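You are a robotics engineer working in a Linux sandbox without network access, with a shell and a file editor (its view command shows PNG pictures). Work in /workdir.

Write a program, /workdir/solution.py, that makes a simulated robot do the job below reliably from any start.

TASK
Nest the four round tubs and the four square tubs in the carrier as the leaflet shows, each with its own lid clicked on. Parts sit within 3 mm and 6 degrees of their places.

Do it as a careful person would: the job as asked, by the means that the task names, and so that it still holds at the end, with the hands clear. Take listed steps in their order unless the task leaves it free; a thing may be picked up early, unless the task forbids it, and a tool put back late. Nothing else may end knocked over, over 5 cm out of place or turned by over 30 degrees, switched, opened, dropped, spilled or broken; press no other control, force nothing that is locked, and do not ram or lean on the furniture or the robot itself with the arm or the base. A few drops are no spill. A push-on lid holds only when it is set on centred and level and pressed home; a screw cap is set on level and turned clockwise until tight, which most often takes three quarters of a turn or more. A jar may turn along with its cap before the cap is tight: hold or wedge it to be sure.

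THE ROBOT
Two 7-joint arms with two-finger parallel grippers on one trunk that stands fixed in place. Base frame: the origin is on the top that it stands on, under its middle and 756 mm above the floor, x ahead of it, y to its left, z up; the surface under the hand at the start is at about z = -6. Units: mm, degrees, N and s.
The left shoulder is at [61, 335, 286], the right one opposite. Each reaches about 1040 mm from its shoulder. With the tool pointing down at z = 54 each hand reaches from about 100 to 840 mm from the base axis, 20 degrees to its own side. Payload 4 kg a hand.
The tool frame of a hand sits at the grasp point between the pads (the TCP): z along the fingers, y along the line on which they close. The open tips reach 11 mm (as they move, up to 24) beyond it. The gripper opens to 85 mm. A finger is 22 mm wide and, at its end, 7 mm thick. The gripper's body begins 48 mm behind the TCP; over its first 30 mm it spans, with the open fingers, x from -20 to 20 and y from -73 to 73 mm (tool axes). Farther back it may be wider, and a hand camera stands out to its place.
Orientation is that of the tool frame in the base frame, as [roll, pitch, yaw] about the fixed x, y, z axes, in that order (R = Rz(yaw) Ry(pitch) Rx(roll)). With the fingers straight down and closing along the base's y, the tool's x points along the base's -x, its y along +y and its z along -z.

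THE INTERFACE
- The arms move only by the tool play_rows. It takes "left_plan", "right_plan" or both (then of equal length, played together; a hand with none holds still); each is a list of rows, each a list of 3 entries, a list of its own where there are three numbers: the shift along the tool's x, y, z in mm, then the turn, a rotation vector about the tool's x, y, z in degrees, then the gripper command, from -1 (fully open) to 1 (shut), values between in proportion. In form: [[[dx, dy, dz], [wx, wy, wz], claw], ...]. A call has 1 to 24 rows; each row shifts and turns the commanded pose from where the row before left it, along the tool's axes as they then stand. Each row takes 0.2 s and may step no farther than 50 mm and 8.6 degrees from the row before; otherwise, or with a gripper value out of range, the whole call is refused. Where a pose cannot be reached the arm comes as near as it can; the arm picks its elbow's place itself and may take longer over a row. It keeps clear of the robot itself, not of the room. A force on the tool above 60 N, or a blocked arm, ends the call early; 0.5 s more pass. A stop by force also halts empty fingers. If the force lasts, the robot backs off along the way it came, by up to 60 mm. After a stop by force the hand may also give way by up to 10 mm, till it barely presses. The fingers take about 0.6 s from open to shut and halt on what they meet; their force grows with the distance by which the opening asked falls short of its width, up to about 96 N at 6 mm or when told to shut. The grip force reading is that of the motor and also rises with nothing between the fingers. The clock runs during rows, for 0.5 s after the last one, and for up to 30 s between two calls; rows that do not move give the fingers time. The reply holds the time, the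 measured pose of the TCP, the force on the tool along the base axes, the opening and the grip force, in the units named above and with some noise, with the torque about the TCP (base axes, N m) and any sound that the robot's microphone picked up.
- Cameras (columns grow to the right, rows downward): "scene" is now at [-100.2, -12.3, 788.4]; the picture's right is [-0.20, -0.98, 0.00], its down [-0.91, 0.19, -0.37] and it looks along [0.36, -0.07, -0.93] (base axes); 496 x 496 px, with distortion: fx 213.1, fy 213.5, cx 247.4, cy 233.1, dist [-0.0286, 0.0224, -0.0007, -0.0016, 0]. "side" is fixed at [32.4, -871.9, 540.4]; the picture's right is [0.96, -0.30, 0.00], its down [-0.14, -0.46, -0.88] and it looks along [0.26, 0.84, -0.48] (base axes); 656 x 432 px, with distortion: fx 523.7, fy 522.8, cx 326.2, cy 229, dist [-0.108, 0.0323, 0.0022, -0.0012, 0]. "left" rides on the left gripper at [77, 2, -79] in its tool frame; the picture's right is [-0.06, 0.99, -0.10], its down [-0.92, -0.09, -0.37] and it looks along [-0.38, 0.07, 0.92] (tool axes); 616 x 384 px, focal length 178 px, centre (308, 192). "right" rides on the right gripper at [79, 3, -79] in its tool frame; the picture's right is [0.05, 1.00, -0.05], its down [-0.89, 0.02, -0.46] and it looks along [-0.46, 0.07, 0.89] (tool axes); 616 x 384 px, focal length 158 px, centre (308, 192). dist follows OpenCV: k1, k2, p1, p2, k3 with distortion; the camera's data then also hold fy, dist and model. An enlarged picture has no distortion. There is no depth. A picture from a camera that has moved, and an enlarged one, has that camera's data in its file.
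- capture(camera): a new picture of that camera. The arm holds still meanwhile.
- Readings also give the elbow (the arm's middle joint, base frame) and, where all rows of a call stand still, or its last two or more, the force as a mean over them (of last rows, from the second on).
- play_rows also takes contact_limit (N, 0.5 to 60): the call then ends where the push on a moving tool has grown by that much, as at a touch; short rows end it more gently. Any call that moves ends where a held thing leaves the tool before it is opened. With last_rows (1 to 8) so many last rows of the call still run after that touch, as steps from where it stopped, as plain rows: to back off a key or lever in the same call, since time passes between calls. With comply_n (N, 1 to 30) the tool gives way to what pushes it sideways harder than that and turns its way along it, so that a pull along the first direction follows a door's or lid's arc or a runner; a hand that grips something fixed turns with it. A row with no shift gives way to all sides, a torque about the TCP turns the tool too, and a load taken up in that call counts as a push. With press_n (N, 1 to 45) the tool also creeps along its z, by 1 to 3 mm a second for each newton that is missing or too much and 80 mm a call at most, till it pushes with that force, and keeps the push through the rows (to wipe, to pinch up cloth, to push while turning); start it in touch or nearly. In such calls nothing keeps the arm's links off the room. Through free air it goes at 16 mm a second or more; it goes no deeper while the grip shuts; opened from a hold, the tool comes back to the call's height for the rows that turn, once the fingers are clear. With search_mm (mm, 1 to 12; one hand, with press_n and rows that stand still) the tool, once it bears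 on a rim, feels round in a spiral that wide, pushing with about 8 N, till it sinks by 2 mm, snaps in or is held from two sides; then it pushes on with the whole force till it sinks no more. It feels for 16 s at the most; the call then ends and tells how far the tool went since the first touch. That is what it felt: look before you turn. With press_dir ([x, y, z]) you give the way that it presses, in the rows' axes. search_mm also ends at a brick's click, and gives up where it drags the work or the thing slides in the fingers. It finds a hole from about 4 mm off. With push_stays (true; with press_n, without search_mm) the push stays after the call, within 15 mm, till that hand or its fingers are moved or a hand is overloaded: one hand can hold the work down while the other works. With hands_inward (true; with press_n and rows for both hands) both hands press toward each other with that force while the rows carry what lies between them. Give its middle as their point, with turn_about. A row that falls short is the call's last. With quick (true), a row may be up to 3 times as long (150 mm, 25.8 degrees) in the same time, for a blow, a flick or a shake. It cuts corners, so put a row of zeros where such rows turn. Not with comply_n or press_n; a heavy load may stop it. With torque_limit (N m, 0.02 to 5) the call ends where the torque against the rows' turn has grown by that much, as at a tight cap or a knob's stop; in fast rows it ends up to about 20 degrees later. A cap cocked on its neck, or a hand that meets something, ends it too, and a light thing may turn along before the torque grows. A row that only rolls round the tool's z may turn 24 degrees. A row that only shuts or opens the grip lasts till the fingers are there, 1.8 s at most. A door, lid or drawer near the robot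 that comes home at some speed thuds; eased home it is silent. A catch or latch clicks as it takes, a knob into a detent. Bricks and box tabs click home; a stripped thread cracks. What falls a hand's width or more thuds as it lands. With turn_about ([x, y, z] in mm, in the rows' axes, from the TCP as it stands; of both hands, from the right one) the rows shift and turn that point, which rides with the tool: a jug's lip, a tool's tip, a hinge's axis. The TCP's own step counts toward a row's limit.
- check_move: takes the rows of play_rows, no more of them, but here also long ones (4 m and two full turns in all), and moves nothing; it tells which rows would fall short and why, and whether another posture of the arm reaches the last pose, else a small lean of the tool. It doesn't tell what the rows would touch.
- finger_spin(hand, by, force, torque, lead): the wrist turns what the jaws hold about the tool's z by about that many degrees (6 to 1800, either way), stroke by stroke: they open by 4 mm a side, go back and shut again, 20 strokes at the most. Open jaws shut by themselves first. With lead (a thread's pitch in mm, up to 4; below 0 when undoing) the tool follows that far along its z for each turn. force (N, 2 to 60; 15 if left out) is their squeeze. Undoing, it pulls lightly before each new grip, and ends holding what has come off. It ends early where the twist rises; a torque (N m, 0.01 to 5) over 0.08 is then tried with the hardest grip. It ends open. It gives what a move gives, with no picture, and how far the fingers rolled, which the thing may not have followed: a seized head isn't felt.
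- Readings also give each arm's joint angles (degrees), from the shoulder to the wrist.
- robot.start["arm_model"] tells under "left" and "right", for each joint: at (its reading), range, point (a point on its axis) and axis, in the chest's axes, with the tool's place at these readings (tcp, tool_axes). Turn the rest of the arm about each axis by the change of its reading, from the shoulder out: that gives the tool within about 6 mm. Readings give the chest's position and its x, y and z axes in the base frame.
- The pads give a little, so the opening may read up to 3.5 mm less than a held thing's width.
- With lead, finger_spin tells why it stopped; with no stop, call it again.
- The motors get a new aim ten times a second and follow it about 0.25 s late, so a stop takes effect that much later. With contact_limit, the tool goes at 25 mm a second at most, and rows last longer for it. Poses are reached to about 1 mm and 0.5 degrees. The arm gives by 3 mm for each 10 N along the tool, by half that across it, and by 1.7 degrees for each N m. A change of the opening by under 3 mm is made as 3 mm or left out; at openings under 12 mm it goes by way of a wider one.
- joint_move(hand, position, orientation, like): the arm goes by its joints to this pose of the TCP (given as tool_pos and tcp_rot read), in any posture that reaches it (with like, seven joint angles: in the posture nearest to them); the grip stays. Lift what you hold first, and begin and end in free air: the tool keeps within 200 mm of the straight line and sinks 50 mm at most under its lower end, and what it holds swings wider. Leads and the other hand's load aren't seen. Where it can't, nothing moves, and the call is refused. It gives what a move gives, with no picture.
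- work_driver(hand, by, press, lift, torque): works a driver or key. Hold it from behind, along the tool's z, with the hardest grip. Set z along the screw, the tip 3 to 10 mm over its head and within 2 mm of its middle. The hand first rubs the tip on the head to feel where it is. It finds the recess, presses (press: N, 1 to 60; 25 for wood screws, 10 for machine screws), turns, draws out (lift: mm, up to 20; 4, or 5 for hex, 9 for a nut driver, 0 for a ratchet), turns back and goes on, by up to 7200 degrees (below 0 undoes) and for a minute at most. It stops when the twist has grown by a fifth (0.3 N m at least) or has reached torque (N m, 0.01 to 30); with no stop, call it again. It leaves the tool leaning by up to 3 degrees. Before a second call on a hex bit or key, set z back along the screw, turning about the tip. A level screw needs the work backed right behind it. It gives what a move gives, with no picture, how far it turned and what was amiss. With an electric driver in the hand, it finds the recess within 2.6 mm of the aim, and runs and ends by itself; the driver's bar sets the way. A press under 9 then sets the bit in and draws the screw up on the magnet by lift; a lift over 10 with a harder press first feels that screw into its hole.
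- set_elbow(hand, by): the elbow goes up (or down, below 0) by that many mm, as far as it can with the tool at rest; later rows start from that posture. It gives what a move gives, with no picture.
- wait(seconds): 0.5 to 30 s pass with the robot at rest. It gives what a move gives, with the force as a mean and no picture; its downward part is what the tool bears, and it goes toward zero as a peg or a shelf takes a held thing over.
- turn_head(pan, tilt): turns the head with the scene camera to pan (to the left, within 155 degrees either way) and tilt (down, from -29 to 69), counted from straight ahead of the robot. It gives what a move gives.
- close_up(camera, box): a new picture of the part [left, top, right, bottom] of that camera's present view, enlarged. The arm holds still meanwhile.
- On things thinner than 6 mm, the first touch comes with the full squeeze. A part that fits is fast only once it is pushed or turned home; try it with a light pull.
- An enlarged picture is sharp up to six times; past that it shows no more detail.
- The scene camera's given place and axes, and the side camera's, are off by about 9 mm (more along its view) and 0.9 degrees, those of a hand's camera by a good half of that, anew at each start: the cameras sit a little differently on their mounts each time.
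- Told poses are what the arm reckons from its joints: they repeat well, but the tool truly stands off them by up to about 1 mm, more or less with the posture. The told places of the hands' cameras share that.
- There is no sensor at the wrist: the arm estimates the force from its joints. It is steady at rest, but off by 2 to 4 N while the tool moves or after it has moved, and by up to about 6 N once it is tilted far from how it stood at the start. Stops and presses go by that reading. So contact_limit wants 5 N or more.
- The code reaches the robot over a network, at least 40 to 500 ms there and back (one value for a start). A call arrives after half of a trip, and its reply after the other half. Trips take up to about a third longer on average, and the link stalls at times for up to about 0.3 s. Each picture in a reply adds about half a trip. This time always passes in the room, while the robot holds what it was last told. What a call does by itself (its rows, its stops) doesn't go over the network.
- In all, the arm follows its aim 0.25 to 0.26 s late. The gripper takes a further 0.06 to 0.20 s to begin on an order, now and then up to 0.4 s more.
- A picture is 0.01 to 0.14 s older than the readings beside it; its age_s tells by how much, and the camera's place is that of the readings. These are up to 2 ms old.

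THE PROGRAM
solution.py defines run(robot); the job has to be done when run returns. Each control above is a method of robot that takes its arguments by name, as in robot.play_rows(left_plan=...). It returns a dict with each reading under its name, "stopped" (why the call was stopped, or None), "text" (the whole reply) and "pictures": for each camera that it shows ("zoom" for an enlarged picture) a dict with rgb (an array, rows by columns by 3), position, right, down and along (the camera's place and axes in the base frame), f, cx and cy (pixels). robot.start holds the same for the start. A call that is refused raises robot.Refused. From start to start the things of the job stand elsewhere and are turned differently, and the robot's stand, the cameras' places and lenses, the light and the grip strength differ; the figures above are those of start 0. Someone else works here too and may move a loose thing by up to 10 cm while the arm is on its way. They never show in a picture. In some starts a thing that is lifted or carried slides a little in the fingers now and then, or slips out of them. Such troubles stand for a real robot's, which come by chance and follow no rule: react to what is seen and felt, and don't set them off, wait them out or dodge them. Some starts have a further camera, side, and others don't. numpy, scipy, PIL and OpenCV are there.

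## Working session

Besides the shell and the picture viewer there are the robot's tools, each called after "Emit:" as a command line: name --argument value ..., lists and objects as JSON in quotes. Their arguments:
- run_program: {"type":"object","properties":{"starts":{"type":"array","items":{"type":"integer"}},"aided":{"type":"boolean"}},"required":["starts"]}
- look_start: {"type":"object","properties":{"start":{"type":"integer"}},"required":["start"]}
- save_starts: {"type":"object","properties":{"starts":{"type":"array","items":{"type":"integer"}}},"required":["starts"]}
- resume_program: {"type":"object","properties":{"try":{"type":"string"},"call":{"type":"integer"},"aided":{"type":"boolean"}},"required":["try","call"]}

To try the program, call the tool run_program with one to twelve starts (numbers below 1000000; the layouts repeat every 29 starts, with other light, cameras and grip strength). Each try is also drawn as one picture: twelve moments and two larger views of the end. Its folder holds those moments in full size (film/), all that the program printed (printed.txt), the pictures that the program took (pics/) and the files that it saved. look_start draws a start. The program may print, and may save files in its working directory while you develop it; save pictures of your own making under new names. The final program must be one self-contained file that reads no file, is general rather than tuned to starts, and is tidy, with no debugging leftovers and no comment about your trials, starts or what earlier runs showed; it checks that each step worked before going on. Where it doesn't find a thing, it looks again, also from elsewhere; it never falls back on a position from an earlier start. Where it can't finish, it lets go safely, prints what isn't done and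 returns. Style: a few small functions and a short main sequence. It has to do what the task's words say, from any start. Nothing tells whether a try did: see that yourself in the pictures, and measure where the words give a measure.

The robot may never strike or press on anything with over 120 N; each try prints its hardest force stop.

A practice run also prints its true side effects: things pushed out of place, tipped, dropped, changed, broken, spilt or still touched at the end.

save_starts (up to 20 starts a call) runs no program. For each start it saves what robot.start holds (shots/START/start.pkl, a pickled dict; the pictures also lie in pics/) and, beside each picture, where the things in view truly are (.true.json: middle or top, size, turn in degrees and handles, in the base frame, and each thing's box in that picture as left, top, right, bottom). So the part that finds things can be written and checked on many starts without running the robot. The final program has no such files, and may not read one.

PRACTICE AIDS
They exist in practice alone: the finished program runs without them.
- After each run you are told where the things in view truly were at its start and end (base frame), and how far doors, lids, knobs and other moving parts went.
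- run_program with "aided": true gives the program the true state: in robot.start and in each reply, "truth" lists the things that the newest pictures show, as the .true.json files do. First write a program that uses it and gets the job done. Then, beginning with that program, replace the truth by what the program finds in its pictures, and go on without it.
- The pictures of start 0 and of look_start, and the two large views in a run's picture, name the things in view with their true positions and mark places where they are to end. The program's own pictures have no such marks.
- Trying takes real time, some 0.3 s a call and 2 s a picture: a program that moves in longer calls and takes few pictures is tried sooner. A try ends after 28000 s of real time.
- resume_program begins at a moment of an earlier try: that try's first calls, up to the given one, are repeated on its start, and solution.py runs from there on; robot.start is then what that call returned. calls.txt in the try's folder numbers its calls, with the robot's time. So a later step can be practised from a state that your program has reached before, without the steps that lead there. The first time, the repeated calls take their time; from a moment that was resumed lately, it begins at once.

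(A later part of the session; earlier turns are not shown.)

```bash
cd /workdir && wc -l sol/*.py dev/*.py && cat sol/a_base.py sol/a_parts.py
```

```text
   93 sol/a_base.py
  139 sol/a_parts.py
  227 sol/b_vision.py
  189 sol/c_arm.py
  148 sol/d_plan.py
  221 sol/e_look.py
  243 sol/f_job.py
   16 dev/cal.py
   29 dev/common.py
   16 dev/drift.py
   46 dev/geo.py
   62 dev/hook.py
   60 dev/lib0.py
   49 dev/load.py
    8 dev/log.py
    5 dev/mos.py
   28 dev/offline.py
   10 dev/pics.py
   19 dev/press.py
    9 dev/rep.py
 1617 total
"""Nest two sets of four tubs in their carrier and click their lids on, in the leaflet's order.

Tubs are held from the inside, since no finger fits between two nested walls; lids are held by
their knobs. Every place comes from fitting the parts' outlines to the hand cameras' pictures.
Units are mm, degrees and N. Poses are 4 x 4 matrices in the robot's base frame.
"""
import itertools
import re
from typing import NamedTuple, Optional

import cv2
import numpy as np
from scipy.ndimage import gaussian_filter1d
from scipy.optimize import least_squares
from scipy.spatial.transform import Rotation

UP = np.array([0.0, 0.0, 1.0])


class Trouble(Exception):
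    """A step did not work out, and may be tried again."""


class Failure(Exception):
    """The job can't be finished."""


# ---------------------------------------------------------------- poses

def shift(x, y, z):
    pose = np.eye(4)
    pose[:3, 3] = x, y, z
    return pose


def turn(x=0.0, y=0.0, z=0.0):
    """The pose of a rotation vector."""
    pose = np.eye(4)
    pose[:3, :3] = cv2.Rodrigues(np.radians([x, y, z]))[0]
    return pose


def turn_of(pose):
    return Rotation.from_matrix(pose[:3, :3]).as_rotvec(degrees=True)


def inverse(pose):
    return np.linalg.inv(pose)


def apply(pose, points):
    return np.asarray(points) @ pose[:3, :3].T + pose[:3, 3]


def upright(x, y, z, yaw):
    return shift(x, y, z) @ turn(z=yaw)


def at_height(pose, z):
    return shift(0, 0, z - pose[2, 3]) @ pose


def between(a, b, share):
    """The pose that share of the way from one pose to another."""
    return shift(*(b - a)[:3, 3] * share) @ a @ turn(*turn_of(inverse(a) @ b) * share)


def yaw_of(pose):
    return np.degrees(np.arctan2(pose[1, 0], pose[0, 0]))


def tilt_of(pose):
    return np.degrees(np.arccos(np.clip(pose[2, 2], -1, 1)))


def apart(a, b):
    """The level distance between two poses."""
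    return np.linalg.norm(a[:2, 3] - b[:2, 3])


def wrap(angle, period=360.0):
    return (angle + period / 2) % period - period / 2


def unit(vector):
    return vector / (np.linalg.norm(vector, axis=-1, keepdims=True) + 1e-12)


def tool_pose(point, heading, lean=0.0, beyond=0.0):
    """Fingers down, camera toward `heading`, leaning about the jaws' line, with `point` that far beyond the TCP."""
    return upright(*point, heading) @ turn(x=180) @ turn(y=lean) @ shift(0, 0, -beyond)


# ---------------------------------------------------------------- the things of the job

SIZES = ("large", "medium", "small", "tiny")
LARGE, TINY = 0, 3
HUES = (266, 178, 23, 45)
KNOB = 16.0
PAD_THICK, PAD_WIDE = 7.0, 22.0
BACK_THICK, BACK_WIDE = 13.5, 13.0  # a finger with the block on its back
LINK_WIDE = 26.0
LINK_PROFILE = (22.8, 29.8, 37.8, 45.0), (42.8, 45.2, 56.0, 64.0)  # how far the links stand out, at what height


def outline(half_x, half_y, corner, count):
    """Points evenly spread round a rounded rectangle or circle, and their outward normals."""
    angles = np.concatenate([np.radians(90 * k + np.linspace(0, 90, 24)) for k in range(4)] + [[0]])
    normals = np.stack([np.cos(angles), np.sin(angles), 0 * angles], 1)
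    quadrants = np.repeat([[1, 1, 0], [-1, 1, 0], [-1, -1, 0], [1, -1, 0], [1, 1, 0]], [24, 24, 24, 24, 1], 0)
    points = quadrants * [half_x - corner, half_y - corner, 0] + corner * normals
    length = np.append(0, np.cumsum(np.linalg.norm(np.diff(points, axis=0), axis=1)))
    stops = (np.arange(count) + 0.5) / count * length[-1]
    points, normals = (np.stack([np.interp(stops, length, v) for v in a.T], 1) for a in (points, normals))
    return points, unit(normals)


def silhouette(top, normals, eye, drop):
    """The outline of a wall that hangs from `top`: its foot where it faces the eye, else its top."""
    return top - UP * drop * (np.sum((eye - top) * normals, axis=1, keepdims=True) > 0)


class Contour(NamedTuple):
    """A line on a thing: a narrow stripe, or an edge where brightness or colour ends along `normals`."""
    points: np.ndarray
    normals: np.ndarray
    hue: Optional[float] = None
    stripe: bool = False


class Thing:
    """Measures are nominal and go with `scale`. The origin is the middle of the foot."""
    scale = 1.0
    pose = hue = None

    @property
    def top(self):
        return apply(self.pose, self.height * self.scale * UP)

    def contours_from(self, view, pose, count):
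        eye = apply(inverse(pose), view.pose[:3, 3]) / self.scale
        return self.contours(eye, count)


class Carrier(Thing):
    name, period, radius, height = "carrier", 360, 125.0, 24.0
    covered = 0  # -1 or 1 while a tub hides the end at -x or +x

    def contours(self, eye, count):
        points, normals = outline(114, 57, 7.5, count)
        shown = points[:, 0] * self.covered < 10
        found = [Contour(points[shown] + self.height * UP, normals[shown])]
        for middle, corner in ((-57, 42.55), (57, 6.1)):
            if middle * self.covered <= 0:
                points, normals = outline(42.55, 42.55, corner, count // 2)
                found.append(Contour(silhouette(points + [middle, 0, 23.4], -normals, eye, 14.7), -normals))
        return found

    def well(self, square):
        return self.pose @ shift(*self.scale * np.array([57 if square else -57, 0, 4.8]))


class Part(Thing):
    """`rise` is its place's height over the well's floor, `bite` how far below its top the finger tips go."""

    def __init__(self, level, square, kind, half):
        self.level, self.square, self.half, self.hue = level, square, half, HUES[level]
        self.name = f"{SIZES[level]} {'square' if square else 'round'} {kind}"
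        self.period, self.radius = (90, 1.33 * half) if square else (0, half)

    def ring(self, half, corner, count):
        return outline(half, half, corner if self.square else half, count)

    def headings(self, pose):
        """The hand's headings in which the fingers fit."""
        return yaw_of(pose) + np.arange(0, 360, self.period or 15)

    def turned_like(self, pose, like):
        """Of the poses that the part's symmetry makes the same, the one nearest to `like` in its turn."""
        gap = yaw_of(like) - yaw_of(pose)
        return pose @ turn(z=gap - (wrap(gap, 90) if self.square else 0))

    def grip(self, pose, heading, lean=0.0):
        """Where the tool is when it holds the part."""
        bite = self.bite_at(lean)
        middle = apply(pose, (self.height * self.scale - 4) * UP)
        return tool_pose(middle, heading, lean, tip_beyond(self.holding) + 4 - bite)


class Tub(Part):
    def __init__(self, level, square):
        super().__init__(level, square, "tub", 44.0 - 8 * level)
        self.height, self.rise = 84.5 - 19.5 * level, 3.0 * level

    def contours(self, eye, count):
        rim, normals = self.ring(self.half - 1, 4.4, count)
        return [Contour(rim + self.height * UP, normals, None, True),
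                Contour(rim + 0.9 * normals + (self.height - 8.9) * UP, normals, self.hue, True)]

    def room(self, width):
        """How far from the axis something that wide can go before it meets the wall."""
        inner = (self.half - 2.5) * self.scale
        return inner if self.square else np.sqrt(inner ** 2 - width ** 2 / 4)

    def bite_at(self, lean):
        return 14 + 0.1 * abs(lean)

    @property
    def holding(self):
        return 2 * (self.room(BACK_WIDE) - BACK_THICK) + 3.3

    def loose(self, in_nest=False):
        return max(self.holding - 11, 0.0)


class Lid(Part):
    height, holding = 21.7, 10.0

    def __init__(self, tub):
        super().__init__(tub.level, tub.square, "lid", tub.half + 2.55)
        self.tub, self.rise = tub, tub.rise + tub.height - 6.7

    def contours(self, eye, count):
        points, normals = self.ring(self.half, 7.9, count)
        return [Contour(silhouette(points + 9.35 * UP, normals, eye, 9.35), normals, self.hue)]

    def bite_at(self, lean):
        return min(7.0 if self.level == TINY else 8.0, 10.5 * self.scale - 0.19 * abs(lean))

    def loose(self, in_nest=False):
        """Fingers opened wide about the tiny lid's knob would take hold of the small tub."""
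        return KNOB * self.scale + (4.5 if in_nest and self.level == TINY else 10.0)
```

```bash
cd /workdir && cat sol/b_vision.py
```

```text
# ---------------------------------------------------------------- pictures

def offset(values):
    """The pose of three shifts and a rotation vector."""
    return shift(*values[:3]) @ turn(*values[3:6])


class View:
    """A picture with its camera."""

    def __init__(self, picture, error=(0, 0, 0, 0, 0, 0)):
        self.rgb = picture["rgb"]
        self.focal, self.centre = picture["f"], np.array([picture["cx"], picture["cy"]])
        self.size = np.array(self.rgb.shape[1::-1])
        self.told = shift(*picture["position"])
        self.told[:3, :3] = np.transpose([picture["right"], picture["down"], picture["along"]])
        self.pose = self.told @ offset(error)
        self.channels = {}

    def depth(self, points):
        return np.maximum((points - self.pose[:3, 3]) @ self.pose[:3, 2], 1.0)

    def project(self, points):
        across = (points - self.pose[:3, 3]) @ self.pose[:3, :2]
        return self.centre + self.focal * across / self.depth(points)[..., None]

    def box(self, centre, radius):
        """The part of the picture, in the picture's proportions, that shows a level disc."""
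        angles = np.radians(np.arange(0, 360, 15))
        ring = np.stack([np.cos(angles), np.sin(angles), 0 * angles], 1)
        pixels = np.clip(self.project(centre + radius * ring), 0, self.size)
        low, high = pixels.min(0), pixels.max(0)
        half = self.size / 2 * max(1 / 6, *((high - low) / self.size))
        middle = np.clip((low + high) / 2, half, self.size - half)
        return [int(round(v)) for v in (*(middle - half), *(middle + half))]

    def channel(self, hue):
        """Brightness against the surroundings (no hue), or the amount of a hue once the colour cast is taken out."""
        if hue not in self.channels:
            rgb = cv2.GaussianBlur(self.rgb.astype(np.float32), (0, 0), 0.7)
            grey = rgb.mean(2)
            if hue is None:
                image = grey / (cv2.blur(cv2.blur(grey, (41, 41)), (41, 41)) + 10)
            else:
                lit = rgb[grey >= np.percentile(grey, 40)][::7] + 1
                rgb = rgb / np.median(lit / lit.mean(1, keepdims=True), axis=0) / np.median(lit)
                angles = np.radians(np.array([0, 120, 240]) - hue)
                image = np.maximum(rgb @ np.cos(angles) - 0.7 * abs(rgb @ np.sin(angles)), -0.05)
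            self.channels[hue] = image.astype(np.float32)
        return self.channels[hue]

    def sample(self, hue, points, blur):
        """A channel at a grid of points, blurred by so many mm; NaN outside the picture."""
        sigma = blur * self.focal / np.median(self.depth(points))
        image = cv2.GaussianBlur(self.channel(hue), (0, 0), min(sigma, 8))
        pixels = (self.project(points) - 0.5).astype(np.float32)
        return cv2.remap(image, pixels, None, cv2.INTER_LINEAR, borderValue=np.nan)


def evidence(contour, contrast):
    """Contrast squashed to -1..1, so that a long faint line outweighs a short strong one."""
    usual = (0.03 if contour.stripe else 0.15) if contour.hue is None else (0.02 if contour.stripe else 0.08)
    contrast = np.nan_to_num(contrast)
    return np.maximum(contrast / (abs(contrast) + usual), 0 if contour.stripe else -0.3)


def contrast_maps(view, contour, grid, cell):
    """For 24 directions, how much each cell of a level grid looks like the contour."""
    image = view.sample(contour.hue, grid, max(0.5, 0.5 * cell))
    pixel = np.median(view.depth(grid)) / view.focal
    gap = max(2.2, 1.6 * cell, 2 * pixel) / cell
    beside = [cv2.warpAffine(image, np.array([[1, 0, -gap * np.cos(a)], [0, 1, -gap * np.sin(a)]]),
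                             image.shape[::-1], borderValue=np.nan) for a in np.radians(np.arange(0, 360, 15))]
    if contour.stripe:
        return 2 * [evidence(contour, image - np.maximum(beside[k], beside[k - 12])) for k in range(12)]
    return [evidence(contour, beside[k - 12] - beside[k]) for k in range(24)]


def colour_fit(view, thing, places):
    """From 0.5 to 1, how well the colour about each place suits a lid, which is coloured, or a tub, which is clear."""
    if thing.hue is None:
        return 1.0
    colour = view.sample(thing.hue, places + (thing.height - 12) * UP, 0.3 * thing.half)
    coloured = np.clip(np.nan_to_num(colour) / 0.08 - 0.7, 0, 1)
    return 0.5 + 0.5 * (coloured if isinstance(thing, Lid) else 1 - coloured)


def search(view, thing, guess, radius, cell, swing=180.0):
    """The best upright pose at the guess's height, within `radius` and `swing` of it, and its score."""
    step = np.degrees(2.2 * cell / thing.radius)
    steps = int(min(swing, thing.period / 2) / step + 0.5)
    yaws = yaw_of(guess) + step * np.arange(-steps, steps + 1)
    inner, border = int(radius / cell), int(1.05 * thing.radius * thing.scale / cell) + 4
    ticks = cell * np.arange(-inner - border, inner + border + 1)
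    grid = np.stack(np.meshgrid(ticks, ticks, [0.0]), -1)[:, :, 0] + guess[:3, 3]
    size = 2 * inner + 1
    scores, votes = np.zeros((len(yaws), size, size), np.float32), 0
    for contour in thing.contours_from(view, guess, 48):
        maps = contrast_maps(view, contour, grid + contour.points[:, 2].mean() * thing.scale * UP, cell)
        votes += len(contour.points)
        for score, yaw in zip(scores, yaws):
            cells = np.rint(apply(turn(z=yaw), contour.points) * thing.scale / cell).astype(int) + border
            ways = np.rint((np.degrees(np.arctan2(contour.normals[:, 1], contour.normals[:, 0])) + yaw) / 15)
            for (column, row, _), way in zip(cells, ways.astype(int) % 24):
                score += maps[way][row:row + size, column:column + size]
    grid = grid[border:-border, border:-border]
    scores *= colour_fit(view, thing, grid) / votes
    best, row, column = np.unravel_index(scores.argmax(), scores.shape)
    return upright(*grid[row, column], yaws[best]), scores.max()


def best_of(finds):
    return max(finds, key=lambda found: found[1])


def search_any_size(view, thing, guess, *limits):
    """Like `search`, for a thing whose apparent size is in doubt: it is tried nearer and farther."""
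    sight = view.pose[:3, 3] - guess[:3, 3]
    shares = np.arange(-0.15, 0.16, 0.03)
    return best_of(search(view, thing, shift(*sight * share) @ guess, *limits) for share in shares)


class Sighting:
    """Where one view shows a thing's contours, looked for within `reach` of where a pose puts them."""

    def __init__(self, view, thing, pose, reach):
        self.view, self.thing = view, thing
        found = [self.trace(contour, pose, reach) for contour in thing.contours_from(view, pose, 120)]
        self.points, self.pixels, self.across, self.weights = (np.concatenate(a) for a in zip(*found))

    def trace(self, contour, pose, reach):
        view, points = self.view, apply(pose, contour.points * self.thing.scale)
        pixels = view.project(points)
        outward, along = (view.project(points + v @ pose[:3, :3].T) - pixels
                          for v in (contour.normals, np.cross(UP, contour.normals)))
        across = unit(along[:, ::-1] * [1, -1])
        across *= np.sign(np.sum(across * outward, axis=1, keepdims=True))
        per_mm = (view.focal / view.depth(points))[:, None]
        offsets = np.arange(-reach - 3, reach + 3.01, 0.1)
        lines = pixels[:, None] + (across * per_mm)[:, None] * offsets[:, None]
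        profile = np.mean([cv2.remap(view.channel(contour.hue), (lines + t * along[:, None] - 0.5).astype(np.float32),
                                     None, cv2.INTER_LINEAR, borderValue=np.nan) for t in (-1, -0.5, 0, 0.5, 1)], 0)
        if contour.stripe:
            contrast = -200 * gaussian_filter1d(profile, 10, order=2, truncate=5, mode="nearest")
        else:
            sigma = max(4.0, 1.5 * reach, 10 / per_mm.mean())
            contrast = -3.5 * sigma * gaussian_filter1d(profile, sigma, order=1, mode="nearest")
        contrast = np.nan_to_num(contrast[:, 30:-30])
        peaks = (contrast > np.roll(contrast, 1, 1)) & (contrast >= np.roll(contrast, -1, 1))
        peaks[:, [0, -1]] = False
        strength = np.maximum(evidence(contour, contrast), 0) * peaks
        best = (strength * (1 - 0.5 * (offsets[30:-30] / reach) ** 2)).argmax(1)
        rows = np.arange(len(best))
        return contour.points, lines[rows, best + 30], across / per_mm, strength[rows, best]

    def gaps(self, pose):
        pixels = self.view.project(apply(pose, self.points * self.thing.scale))
        return np.sum((pixels - self.pixels) * self.across, axis=1)

    def misfit(self, pose, tolerance):
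        """Residuals for least squares, in which far-off points count little."""
        gaps = self.gaps(pose) / tolerance
        return self.weights * np.sign(gaps) * np.sqrt(np.log1p(gaps ** 2))

    def support(self, pose):
        return np.mean(self.weights * (abs(self.gaps(pose)) < 0.6))


# Doubts about a guessed pose: three shifts and three turns.
AT_ITS_HEIGHT = (20, 20, 0.01, 0.01, 0.01, 20)
NEAR_ITS_HEIGHT = (20, 20, 0.8, 0.01, 0.01, 20)
AT_ANY_HEIGHT = (20, 20, 20, 0.01, 0.01, 20)
ANY_WAY = (20, 20, 20, 5, 5, 20)


def refine(view, thing, guess, doubt, reaches=(2.0, 1.2)):
    """The pose near the guess that fits the contours best, and its support from 0 to 1."""
    values = np.zeros(6)
    doubt = np.array(doubt, float) * [1, 1, 1, 1, 1, 1 if thing.period else 0]

    def misfit(trial):
        return np.append(sighting.misfit(guess @ offset(trial * doubt), reach / 4), trial)

    for reach in reaches:
        sighting = Sighting(view, thing, guess @ offset(values * doubt), reach)
        values = least_squares(misfit, values, method="lm", max_nfev=150, ftol=1e-4).x
    pose = guess @ offset(values * doubt)
    return pose, sighting.support(pose)


def find(view, thing, guess, radius, doubt=AT_ITS_HEIGHT, swing=180.0):
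    """The thing's pose within `radius` of the guess, and its support."""
    cell = np.clip(radius / 20, 0.7, 1.5)
    return refine(view, thing, search(view, thing, guess, radius, cell, swing)[0], doubt)


def find_loose(view, part, guess, radius, doubt):
    """Like `find`, for a part that stands alone and must not be taken for its tub or lid."""
    pose, support = find(view, part, guess, radius, doubt)
    return pose, support * colour_fit(view, part, pose[None, None, :3, 3]).item()


def calibrate(views, carrier, leeway):
    """From views of the carrier, how a hand camera sits off its told place. Also corrects the carrier's pose and scale."""
    guess, scale, values = carrier.pose, carrier.scale, np.zeros(13)
    doubt = np.concatenate([[6, 6, 10, 0.6, 0.6, 0.6], leeway])

    def adopt(trial):
        trial = trial * doubt
        for view in views:
            view.pose = view.told @ offset(trial)
        carrier.pose, carrier.scale = guess @ offset(trial[6:]), scale + trial[12]

    def misfit(trial):
        adopt(trial)
        return np.concatenate([s.misfit(carrier.pose, tolerance) for s in sightings] + [trial])

    starts = [refine(view, carrier, search_any_size(view, carrier, guess, 50, 3.0, 8)[0], ANY_WAY, (5, 2))[0]
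              for view in views]
    for tolerance in (3.0, 0.6, 0.3):
        sightings = [Sighting(view, carrier, start, 1.5) for view, start in zip(views, starts)]
        values = least_squares(misfit, values, method="lm", max_nfev=400, ftol=1e-5).x
        adopt(values)
        starts = [carrier.pose] * len(views)
    return (values * doubt)[:6], np.mean([s.support(carrier.pose) for s in sightings])
```

```bash
cd /workdir && cat sol/c_arm.py sol/d_plan.py
```

```text
# ---------------------------------------------------------------- arms

CAMERA_OUT = 78.0  # from the tool's axis to the hand camera
TOUCH = 6.0


def tip_beyond(opening):
    """How far the finger tips reach beyond the TCP: they swing on links of 57.5 mm."""
    return np.sqrt(57.5 ** 2 - (opening / 2 - 5.5) ** 2) - 33.0


class Arm:
    def __init__(self, robot, name):
        self.robot, self.name = robot, name
        model = robot.start["arm_model"][name]
        joints = np.array(model["point"])
        self.shoulder = np.append(joints[0, :2], joints[1, 2]) + robot.start["chest position"]
        self.posts = [np.array(each["point"][0][:2]) for each in robot.start["arm_model"].values()] + [np.zeros(2)]
        self.upper_arm = np.linalg.norm(joints[3] - joints[1])
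        self.forearm = np.linalg.norm(joints[5] - joints[3])
        self.hand = np.linalg.norm(model["tcp"] - joints[5])
        self.clicks = 0
        self.load = self.held = None  # the part in the fingers, and its pose in the tool's frame
        self.read(robot.start)
        self.opening = min(self.width, 85.0)
        picture = robot.capture(camera=name)["pictures"][name]
        self.lens = View(picture)
        self.told_mount = inverse(self.pose) @ self.lens.told
        self.camera_error = np.zeros(6)

    def read(self, reply):
        self.pose = shift(*reply[self.name + "_tool_pos"])
        self.pose[:3, :3] = Rotation.from_euler("xyz", reply[self.name + "_tcp_rot"], degrees=True).as_matrix()
        self.width = reply[self.name + "_gripper_width"]
        self.elbow = np.array(reply[self.name + "_elbow"])

    # what the arm can reach

    def wrist(self, pose):
        return pose[:3, 3] - self.hand * pose[:3, 2] - self.shoulder

    def forearm_in_tool(self, pose):
        """The forearm's direction in the tool's axes, with the elbow up."""
        wrist = self.wrist(pose)
        span = np.linalg.norm(wrist)
        along = np.clip((span ** 2 + self.forearm ** 2 - self.upper_arm ** 2) / (2 * span * self.forearm), -1, 1)
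        upward = unit(UP - wrist * wrist[2] / span ** 2)
        return (along * wrist / span - np.sqrt(1 - along ** 2) * upward) @ pose[:3, :3]

    def twist(self, pose):
        forearm = self.forearm_in_tool(pose)
        return np.degrees(np.arctan2(forearm[1], forearm[0]))

    def reaches(self, pose, spare=0.0):
        span = np.linalg.norm(self.wrist(pose))
        bend = np.degrees(np.arccos(self.forearm_in_tool(pose)[2]))
        return (248 + spare < span < 729 - spare and 8 < bend < 114
                and abs(self.twist(pose)) < 165 - 3 * spare)

    def bearing(self, point):
        return np.degrees(np.arctan2(point[1] - self.shoulder[1], point[0] - self.shoulder[0]))

    def rest(self, bearing):
        """A pose high up and close to the arm's own column."""
        return tool_pose(apply(upright(*self.shoulder[:2], 0, bearing), [260, 0, 330]), bearing)

    def within_reach(self, pose):
        """The pose, shifted level as far as the arm's length and the robot's own posts demand."""
        for post, (out, least) in itertools.product(self.posts, ((0, 135), (CAMERA_OUT, 105))):
            away = apply(pose, [out, 0, 0])[:2] - post
            pose = shift(*unit(away) * max(least - np.linalg.norm(away), 0), 0) @ pose
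        wrist = self.wrist(pose)
        radius = np.linalg.norm(wrist[:2])
        least = np.sqrt(max(250 ** 2 - wrist[2] ** 2, 200 ** 2))
        most = np.sqrt(728 ** 2 - wrist[2] ** 2)
        return shift(*wrist[:2] * (np.clip(radius, least, most) / radius - 1), 0) @ pose

    # moving

    def play(self, steps, **options):
        """Plays steps (poses, each in the frame of the one before) and gives the last reply."""
        claw = float(np.clip(1 - self.opening / 42.5, -1, 1))
        rows = [[step[:3, 3].tolist(), turn_of(step).tolist(), claw] for step in steps]
        for first in range(0, len(rows), 24):
            reply = self.robot.play_rows(**{self.name + "_plan": rows[first:first + 24]}, **options)
            self.read(reply)
            self.clicks += bool(re.search("heard:.*(snap|click)", reply["text"]))
            if reply["stopped"]:
                break
        return reply

    def follow(self, path, **options):
        path = [self.pose] + list(path)
        return self.play([inverse(a) @ b for a, b in zip(path, path[1:])], **options)

    def line(self, goal, step=40.0, **options):
        way = inverse(self.pose) @ goal
        count = int(max(np.linalg.norm(way[:3, 3]) / step, np.linalg.norm(turn_of(way)) / 8)) + 1
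        return self.follow([between(self.pose, goal, row / count) for row in range(1, count + 1)], **options)

    def miss(self, goal):
        """How far the tool is from a pose; a degree counts as a millimetre."""
        error = inverse(self.pose) @ goal
        return max(np.linalg.norm(error[:3, 3]), np.linalg.norm(turn_of(error)))

    def settle(self, goal, within=0.7):
        """Goes to a pose and corrects; very short moves overshoot, so they are asked for by half."""
        for _ in range(4):
            if self.miss(goal) > within:
                self.line(between(self.pose, goal, 1.0 if self.miss(goal) > 1.6 else 0.55))
        if self.miss(goal) > within + 1.5:
            raise Trouble(f"the {self.name} hand does not get to its place")

    def lower(self, goal, step=5.0):
        """Goes down to a pose, but stops at a touch. Gives the height that is left."""
        stopped = self.line(goal, step, contact_limit=TOUCH)["stopped"]
        return self.pose[2, 3] - goal[2, 3] if stopped else 0.0

    def lower_freely(self, goal):
        """Goes down to a pose that ought to be free. A single stop may be noise in the force reading."""
        if self.lower(goal) > 1.5 and self.lower(goal) > 1.5:
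            raise Trouble(f"something is in the {self.name} hand's way")

    def lift(self, height, step=10.0):
        self.line(shift(0, 0, height) @ self.pose, step)

    def rise(self, height):
        if self.pose[2, 3] < height - 3:
            self.line(self.within_reach(at_height(self.pose, height)), step=30.0)

    def route(self, goal, swing, count):
        """Poses on the way to a goal, with the tool swinging that far about the vertical."""
        way = goal[:3, 3] - self.pose[:3, 3]
        start = shift(*-self.pose[:3, 3]) @ self.pose
        lean = turn_of(inverse(turn(z=swing) @ start) @ goal)
        path = []
        for t in np.arange(1, count + 1) / count:
            t -= 0.06 * np.sin(2 * np.pi * t)
            place = self.pose[:3, 3] + way * t
            outward = (place - self.shoulder) * [1, 1, 0]
            place = place + unit(outward) * max(0.0, 200 - np.linalg.norm(outward)) * np.sin(np.pi * t)
            path.append(self.within_reach(upright(*place, swing * t) @ start @ turn(*lean * t)))
        return path

    def swing_to(self, goal):
        """Of the two ways round to the goal's heading, the one that keeps the wrist off its stop."""
        forearm = (self.wrist(self.pose) + self.shoulder - self.elbow) @ self.pose[:3, :3]
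        now = np.degrees(np.arctan2(forearm[1], forearm[0]))
        short = wrap(yaw_of(goal) - yaw_of(self.pose))

        def strain(swing):
            twists = [now] + [self.twist(pose) for pose in self.route(goal, swing, 12)]
            return abs(np.unwrap(twists, period=360)[-1])
        return min((short, short - 360, short + 360), key=strain)

    def travel(self, goal, floor):
        """Goes to a pose through free air, crossing with the TCP no lower than `floor`."""
        self.rise(floor)
        over = at_height(goal, max(floor, goal[2, 3]))
        swing = self.swing_to(over)
        for count in range(1, 200):
            path = self.route(over, swing, count)
            steps = [inverse(a) @ b for a, b in zip([self.pose] + path, path)]
            if all(np.linalg.norm(s[:3, 3]) < 45 and np.linalg.norm(turn_of(s)) < 8.4 for s in steps):
                break
        stopped = self.play(steps)["stopped"]
        if stopped:
            raise Trouble(f"the {self.name} hand was {stopped}")
        self.settle(goal, within=4.0)

    def jaws(self, opening):
        self.opening = max(opening, 0.0)
        return self.play([np.eye(4)])

    # looking

    @property
    def mount(self):
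        return self.told_mount @ offset(self.camera_error)

    def look(self, centre=None, radius=0.0):
        """A picture of the hand camera, enlarged to a ball about `centre` if one is given."""
        if centre is None:
            return View(self.robot.capture(camera=self.name)["pictures"][self.name], self.camera_error)
        self.lens.pose = self.pose @ self.mount
        reply = self.robot.close_up(camera=self.name, box=self.lens.box(centre, radius))
        return View(reply["pictures"]["zoom"], self.camera_error)



# ---------------------------------------------------------------- planning

HAND = np.array([[0, -32, -30, 18], [0, 32, -30, 18], [0, -48, -60, 25], [0, 48, -60, 25],
                 [0, 0, -130, 50], [0, 0, -230, 55], [88, 0, -79, 30]])  # balls: x, y, z, radius
COMPASS = outline(1, 1, 1, 16)[1]
LEANS = (0, 6, -6, 12, -12, 18, -18, 25, -25, 32, -32)
HOVER = 50.0  # the hand takes a last look from this far above its grip
RELAY = 15.0  # the cost of setting a part down on the way
ELBOW_ROOM = 260.0


class Move(NamedTuple):
    """One way to carry a part: to its nest, or to a spot from which the other arm gets it there."""
    cost: float
    arm: Arm
    lean: float
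    take_heading: float
    put_heading: float
    spot: Optional[np.ndarray]


class Bench:
    """The arms, the things of the job, and the room between them."""

    def __init__(self, robot):
        self.arms = [Arm(robot, name) for name in ("left", "right")]
        self.carrier = Carrier()
        self.tubs = [Tub(level, square) for level in range(4) for square in (False, True)]
        self.parts = self.tubs + [Lid(tub) for tub in reversed(self.tubs)]
        self.nested, self.done = [], []
        self.spots = []
        self.table, self.tray = -5.0, None
        self.extents = np.full(len(COMPASS), np.inf)

    def standing(self):
        """The parts that stand in the open, as far as they are found."""
        return [part for part in self.parts if part.pose is not None and (part.level == LARGE or part not in self.nested)]

    def mark_work_area(self):
        """Where the parts stand there is room to set them down; beyond the outermost, other things may stand."""
        self.spots = [at_height(part.pose, self.tray) for part in self.parts]
        self.extents = np.max([COMPASS @ part.top + part.radius for part in self.standing()], axis=0)

    def place_of(self, part):
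        """Where a part belongs: a large tub in its well, the other tubs in its middle, a lid on its tub."""
        outer = self.tubs[part.square]
        if part is outer:
            return self.carrier.well(part.square)
        below = part.tub if isinstance(part, Lid) and part not in self.nested else outer
        return below.pose @ shift(0, 0, (part.rise - below.rise) * part.scale)

    def cruise(self, load=None):
        """The TCP's height at which the fingers and their load pass over everything of the job."""
        return self.table + 112 * self.carrier.scale + 40 + (load.height * load.scale - 8 if load else 0)

    def awkwardness(self, arm, pose, near=None):
        """The cost of a pose of the hand; infinite if out of reach or in collision. Things at `near` are left out."""
        if not arm.reaches(pose):
            return np.inf
        balls, radii = apply(pose, HAND[:, :3]), HAND[:, 3]
        pillars = np.array([[*post, np.inf, 55] for post in arm.posts]
                           + [[*part.top, part.radius * part.scale] for part in self.standing()
                              if near is None or apart(part.pose, near) > 20])
        sideways = np.linalg.norm(balls[:, None, :2] - pillars[:, :2], axis=2) - pillars[:, 3]
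        gaps = np.hypot(np.maximum(sideways, 0), np.maximum(balls[:, 2:] - pillars[:, 2], 0)).min(1) - radii
        if gaps.min() < 2:
            return np.inf
        outside = (balls @ COMPASS.T - self.extents).max(1) + radii
        exposure = np.maximum(np.minimum(2 * outside, 250) - (balls[:, 2] - radii - self.table), 0).max()
        return max(30 - gaps.min(), 0) / 5 + exposure / 15 + (arm.twist(pose) / 120) ** 4

    def vantage(self, arm, point, height, headings, back=CAMERA_OUT, lean=0.0):
        """The best of the poses that have the camera above a point, and its cost."""
        options = []
        for heading in headings:
            wanted = tool_pose([*point[:2], height], heading) @ shift(-back, 0, 0) @ turn(y=lean)
            pose = arm.within_reach(wanted)
            options.append((pose, self.awkwardness(arm, pose) + apart(pose, wanted) / 15))
        return min(options, key=lambda option: option[1])

    def best_heading(self, arm, part, pose, lean, in_nest=False):
        """The cost and the heading of the easiest way to hold a part at a pose."""
        def cost(heading):
            grip = part.grip(pose, heading, lean)
            above = shift(0, 0, 100 - part.rise if in_nest else HOVER) @ grip
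            if not (arm.reaches(grip, spare=4) and arm.reaches(above, spare=2)):
                return np.inf
            total = self.awkwardness(arm, grip, pose)
            if in_nest:
                total += self.vantage(arm, pose[:3, 3], self.cruise(part), [heading], lean=lean)[1]
            return total
        return min((cost(heading), heading) for heading in part.headings(pose))

    def free_spots(self, part):
        """The places from which parts were taken and which have room for this one."""
        others = [other for other in self.standing() if other is not part]
        return [spot for spot in self.spots
                if all(apart(spot, other.pose) > (part.radius + other.radius) * part.scale + 4 for other in others)]

    def moves(self, part, start, spots):
        """All moves of a part from `start` to one of the spots; the spot None is its nest."""
        for arm, lean in itertools.product(self.arms, LEANS):
            taking, take_heading = self.best_heading(arm, part, start, lean)
            for spot in spots:
                if taking < np.inf and (spot is not None or lean == 0 or part is self.tubs[part.square]):
                    end = self.place_of(part) if spot is None else spot
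                    putting, put_heading = self.best_heading(arm, part, end, lean, spot is None)
                    cost = taking + putting + abs(lean) * (1.5 if spot is None else 0.5) + apart(start, end) / 200
                    yield Move(cost, arm, lean, take_heading, put_heading, spot)

    def plan(self, part):
        """The next move on the part's cheapest way to its nest, or None."""
        options = list(self.moves(part, part.pose, [None]))
        if all(move.cost > RELAY for move in options):
            for spot in sorted(self.free_spots(part), key=lambda spot: abs(spot[1, 3]))[:5]:
                onward = min((move.cost for move in self.moves(part, spot, [None])), default=np.inf)
                options += [move._replace(cost=move.cost + RELAY + onward)
                            for move in self.moves(part, part.pose, [spot])]
        return min((move for move in options if move.cost < np.inf), key=lambda move: move.cost, default=None)

    def stance(self, part):
        """The arm, lean and heading with which to get at a part in its nest; a hand that is near is preferred."""
        place, options = self.place_of(part), []
        for arm, lean in itertools.product(self.arms, LEANS if part is self.tubs[part.square] else [0]):
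            cost, heading = self.best_heading(arm, part, place, lean, in_nest=True)
            options.append((cost + 1.5 * abs(lean) + apart(arm.pose, place) / 20, arm, lean, heading))
        return min(options, key=lambda option: option[0])[1:]

    def make_room(self, arm, poses):
        """Swings the other arm outward until it is clear of this arm at these poses and between them."""
        idle = self.arms[arm is self.arms[0]]
        reach = np.concatenate([np.linspace(a[:2, 3], b[:2, 3], 6) for a, b in zip([arm.pose] + poses, poses)])
        swept = np.linspace(arm.shoulder[:2], reach, 8).reshape(-1, 2)

        def gap(pose):
            hand = np.linspace(idle.shoulder[:2], apply(pose, [CAMERA_OUT, 0, 0])[:2], 6)[3:]
            return np.linalg.norm(np.vstack([hand, pose[:2, 3]])[:, None] - swept, axis=2).min()

        if gap(idle.pose) < ELBOW_ROOM:
            rests = [idle.rest(np.sign(idle.shoulder[1]) * bearing) for bearing in range(0, 91, 15)]
            rest = max(rests, key=lambda pose: min(gap(pose), ELBOW_ROOM + 20))
            if idle.miss(rest) > 10:
                idle.travel(rest, self.cruise())

    def go(self, arm, goal):
        self.make_room(arm, [goal])
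        arm.travel(goal, self.cruise(arm.load))
```

```bash
cd /workdir && cat sol/e_look.py
```

```text
# ---------------------------------------------------------------- finding things

ALL_ROUND = range(0, 360, 15)
SEEN = 0.36  # the support from which a fit counts


class Lookout(Bench):
    """Keeps the things' poses up to date."""

    def find_carrier(self):
        """A rough pose of the carrier, from high up."""
        for bearing in (0, -35, 35):
            finds = []
            for arm in self.arms:
                self.go(arm, arm.rest(bearing))
                view = arm.look()
                guess = upright(300, arm.pose[1, 3] / 2, self.table, 0)
                pose, score = search_any_size(view, self.carrier, guess, 300, 4.0)
                sight = view.pose[:3, 3] - pose[:3, 3]
                finds.append((shift(*sight * (self.table - pose[2, 3]) / sight[2]) @ pose, score))
            self.carrier.pose, score = best_of(finds)
            note("find", self.carrier, score)
            if score > 0.52:
                return
        raise Trouble("the carrier is not to be seen")

    def views_of_carrier(self, arm):
        centre, views = self.carrier.top, []
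        for swing, height, back in ((-90, 260, 30), (-90, 160, 60), (0, 160, 0),
                                    (0, 160, 100), (90, 160, 60), (90, 260, 30)):
            headings = arm.bearing(centre) + swing + np.arange(-15, 16, 15)
            self.go(arm, self.vantage(arm, centre, self.table + height, headings, back)[0])
            views.append(arm.look(centre, 145))
        return views

    def touch_carrier(self):
        """Feels the height of the bridge between the wells."""
        before, height = self.carrier.pose, self.carrier.top[2] + tip_beyond(0)
        options = [(*self.vantage(arm, self.carrier.top, height + 20, ALL_ROUND, back=0), arm) for arm in self.arms]
        pose, _, arm = min(options, key=lambda option: option[1] + apart(option[0], before))
        self.go(arm, pose)
        arm.lower(at_height(pose, height - 15), step=2.0)
        felt = arm.pose[2, 3] - height
        arm.rise(height + 115)
        self.see_carrier(arm)
        note("felt", felt, apart(self.carrier.pose, before))
        if abs(felt) > 12 or apart(self.carrier.pose, before) > 4:
            raise Trouble("the carrier is not felt where it was seen")
        self.table = before[2, 3] + felt
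        self.carrier.pose = at_height(before, self.table)

    def calibrate_cameras(self):
        """Measures the cameras' mounts, the things' scale and the table's height on the carrier."""
        self.carrier.scale = 1.0
        self.find_carrier()
        views = {}
        for arm in self.arms:
            views[arm] = self.views_of_carrier(arm)
            self.calibrate_camera(arm, views[arm], (30, 30, 5, 0.01, 0.01, 5, 0.05))
        self.touch_carrier()
        scale = np.mean([self.calibrate_camera(arm, views[arm], (5, 5, 0.1, 0.01, 0.01, 2, 0.02)) for arm in self.arms])
        for thing in [self.carrier] + self.parts:
            thing.scale = scale
        self.tray = self.table + 21

    def calibrate_camera(self, arm, views, leeway):
        error, support = calibrate(views, self.carrier, leeway)
        note("cal", self.carrier, error, support, self.carrier.scale)
        if support < SEEN:
            raise Trouble("the views of the carrier disagree")
        arm.camera_error = error
        return self.carrier.scale

    def overviews(self, first):
        """Pictures from above of the whole work area, beginning near a point."""
        grid = [self.carrier.top + [x, y, 0] for y in (-380, -200, 0, 200, 380) for x in (-90, 90)]
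        beyond = [self.carrier.top + [x, y, 0] for y in (-480, -290, 290, 480) for x in (-190, 0, 190)]
        for stations in (grid, beyond):
            while stations:
                first = stations.pop(np.linalg.norm(np.array(stations) - first, axis=1).argmin())
                arm, pose = self.viewpoint(first, self.table + 270)
                if arm:
                    self.go(arm, pose)
                    yield arm.look(first + 30 * UP, 190), first

    def viewpoint(self, point, height):
        """The arm that best gets its camera above a point, and its pose there."""
        options = [(np.inf, None, None)]
        for arm in self.arms:
            pose, cost = self.vantage(arm, point, height, arm.bearing(point) + np.arange(-90, 91, 30), back=50)
            options.append((cost + np.linalg.norm(point - arm.shoulder) / 50, arm, pose))
        return min(options, key=lambda option: option[0])[1:]

    def survey(self):
        """Finds every part on the trays."""
        best = dict.fromkeys(self.parts, 0.0)
        for count, (view, station) in enumerate(self.overviews(self.arms[1].shoulder), 1):
            for part in self.parts:
                pose, support = find_loose(view, part, upright(*station[:2], self.tray, 0), 170, NEAR_ITS_HEIGHT)
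                if support > best[part]:
                    part.pose, best[part] = pose, support
            if count >= 10 and min(best.values()) > SEEN + 0.08:
                break
        note("survey", count, [note("survey", part, best[part]) for part in self.parts] and "")
        missing = [part.name for part in self.parts if best[part] < SEEN]
        if missing:
            raise Trouble("not to be seen: " + ", ".join(missing))
        self.tray = np.median([tub.pose[2, 3] for tub in self.tubs])
        self.mark_work_area()

    def see_carrier(self, arm):
        self.carrier.covered = (self.tubs[1] in self.nested) - (self.tubs[0] in self.nested)
        pose, support = find(arm.look(self.carrier.top, 135), self.carrier, self.carrier.pose, 20, swing=4)
        note("see", self.carrier, support, pose)
        if support < 0.25:
            raise Trouble("the carrier is not where it was")
        self.carrier.pose = pose

    def see_loose(self, arm, part):
        """Measures a part below the hand. Gives how far it is from where it was thought to be."""
        before, view = part.pose, arm.look(part.top, part.radius + 25)
        pose, support = find(view, part, before, 14, AT_ANY_HEIGHT)
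        note("see", part, support, pose)
        if support < 0.3:
            raise Trouble("it is not where it was")
        part.pose = part.turned_like(pose, before)
        return apart(pose, before)

    def in_view(self, part):
        """The nested parts that bear on a part's place, from the outside in."""
        things = [tub for tub in self.tubs[part.square::2] if tub.level <= part.level]
        if part in self.nested:
            things[-1] = part
        return [thing for thing in things if thing in self.nested]

    def see_nest(self, arm, part):
        """Measures what decides a part's place, and the part itself if it is there."""
        outer = self.tubs[part.square]
        if outer not in self.nested:
            return self.see_carrier(arm)
        view = arm.look(outer.top, outer.radius + 16)
        for thing in self.in_view(part):
            guess = at_height(outer.pose, self.place_of(thing)[2, 3])
            pose, support = find(view, thing, guess, 9, swing=20)
            proud = refine(view, thing, pose, AT_ANY_HEIGHT)[0][2, 3] - pose[2, 3]
            note("nest", thing, support, pose, proud)
            if support < 0.3 or (thing.level == LARGE and proud > 3):
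                raise Trouble(f"the {thing.name} is not seen in its nest")
            thing.pose = pose

    def check_nest(self, arm):
        """A last look past the load, to see that the nest has not been moved."""
        outer = self.tubs[arm.load.square]
        thing = self.carrier if arm.load.level == LARGE else outer
        pose, support = find(arm.look(thing.top, thing.radius + 16), thing, thing.pose, 14, swing=4)
        note("check", thing, support, apart(pose, thing.pose), pose)

    def see_held(self, arm):
        """Measures how the load sits in the fingers."""
        part, expected = arm.load, arm.pose @ arm.held
        view = arm.look(apply(expected, (part.height - 8) * UP), part.radius + 14)
        level = upright(*expected[:3, 3], yaw_of(expected))
        guesses = [search(view, part, shift(0, 0, -sag) @ level, 10, 0.7, 15)[0] for sag in (0, 4)]
        slid, support = best_of(refine(view, part, guess, AT_ANY_HEIGHT) for guess in [expected] + guesses)
        tilted, tilted_support = refine(view, part, slid, ANY_WAY, (4.0, 2.0, 1.2))
        note("held", part, support, slid, tilted_support, tilt_of(tilted), (slid - expected)[:3, 3])
        pose, support = best_of([(slid, support), (tilted, tilted_support - 0.08)])
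        if support < 0.25:
            arm.load = None
            raise Trouble("it is not in the fingers")
        if np.linalg.norm((pose - expected)[:3, 3]) < 2:
            pose = between(expected, pose, 0.5)
        arm.held = inverse(arm.pose) @ pose

    def seek_carrier(self):
        """Finds the carrier again, by itself or by the large parts in it, and with it all that is nested."""
        before = self.carrier.pose
        outermost = {part.square: part for part in self.nested if part.level == LARGE}
        for height in (270, 200, 330):
            arm, pose = self.viewpoint(self.carrier.top, self.table + height)
            self.go(arm, pose)
            view = arm.look(self.carrier.top + 40 * UP, 210)
            if len(outermost) < 2:
                pose = search(view, self.carrier, before, 120, 3.0, 60)[0]
                pose, support = find(view, self.carrier, pose, 8, swing=4)
            else:
                finds = [find(view, outermost[square], outermost[square].pose, 120) for square in (False, True)]
                ends = np.array([found[0][:2, 3] for found in finds])
                x, y = ends[1] - ends[0]
                pose = upright(*ends.mean(0), self.table, np.degrees(np.arctan2(y, x)))
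                support = min(found[1] for found in finds) * (abs(np.hypot(x, y) - 114 * self.carrier.scale) < 6)
            note("seek", self.carrier, support, pose)
            if support > 0.25:
                self.carrier.pose = pose
                for part in self.nested:
                    part.pose = pose @ inverse(before) @ part.pose
                return
        raise Failure("the carrier is lost")

    def spot(self, view, part, point, radius):
        """The best fit of a loose part near a point: on a tray, on the table or in its nest."""
        finds = [find_loose(view, part, upright(*point[:2], height, 0), radius, NEAR_ITS_HEIGHT)
                 for height in (self.tray, self.table)]
        return best_of(finds + [find_loose(view, part, self.place_of(part), 12, NEAR_ITS_HEIGHT)])

    def seek(self, part):
        """Finds a loose part again."""
        for view, station in self.overviews(part.top):
            pose, support = self.spot(view, part, station, 200)
            note("seek", part, support, pose)
            if support > SEEN - 0.08:
                top = apply(pose, part.height * UP)
                arm, closer = self.viewpoint(top, self.cruise())
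                self.go(arm, closer)
                pose, support = self.spot(arm.look(top, part.radius + 40), part, top, 30)
                note("seek2", part, support, pose)
                if support > SEEN:
                    part.pose = pose
                    return
        raise Failure(f"the {part.name} is lost")
```

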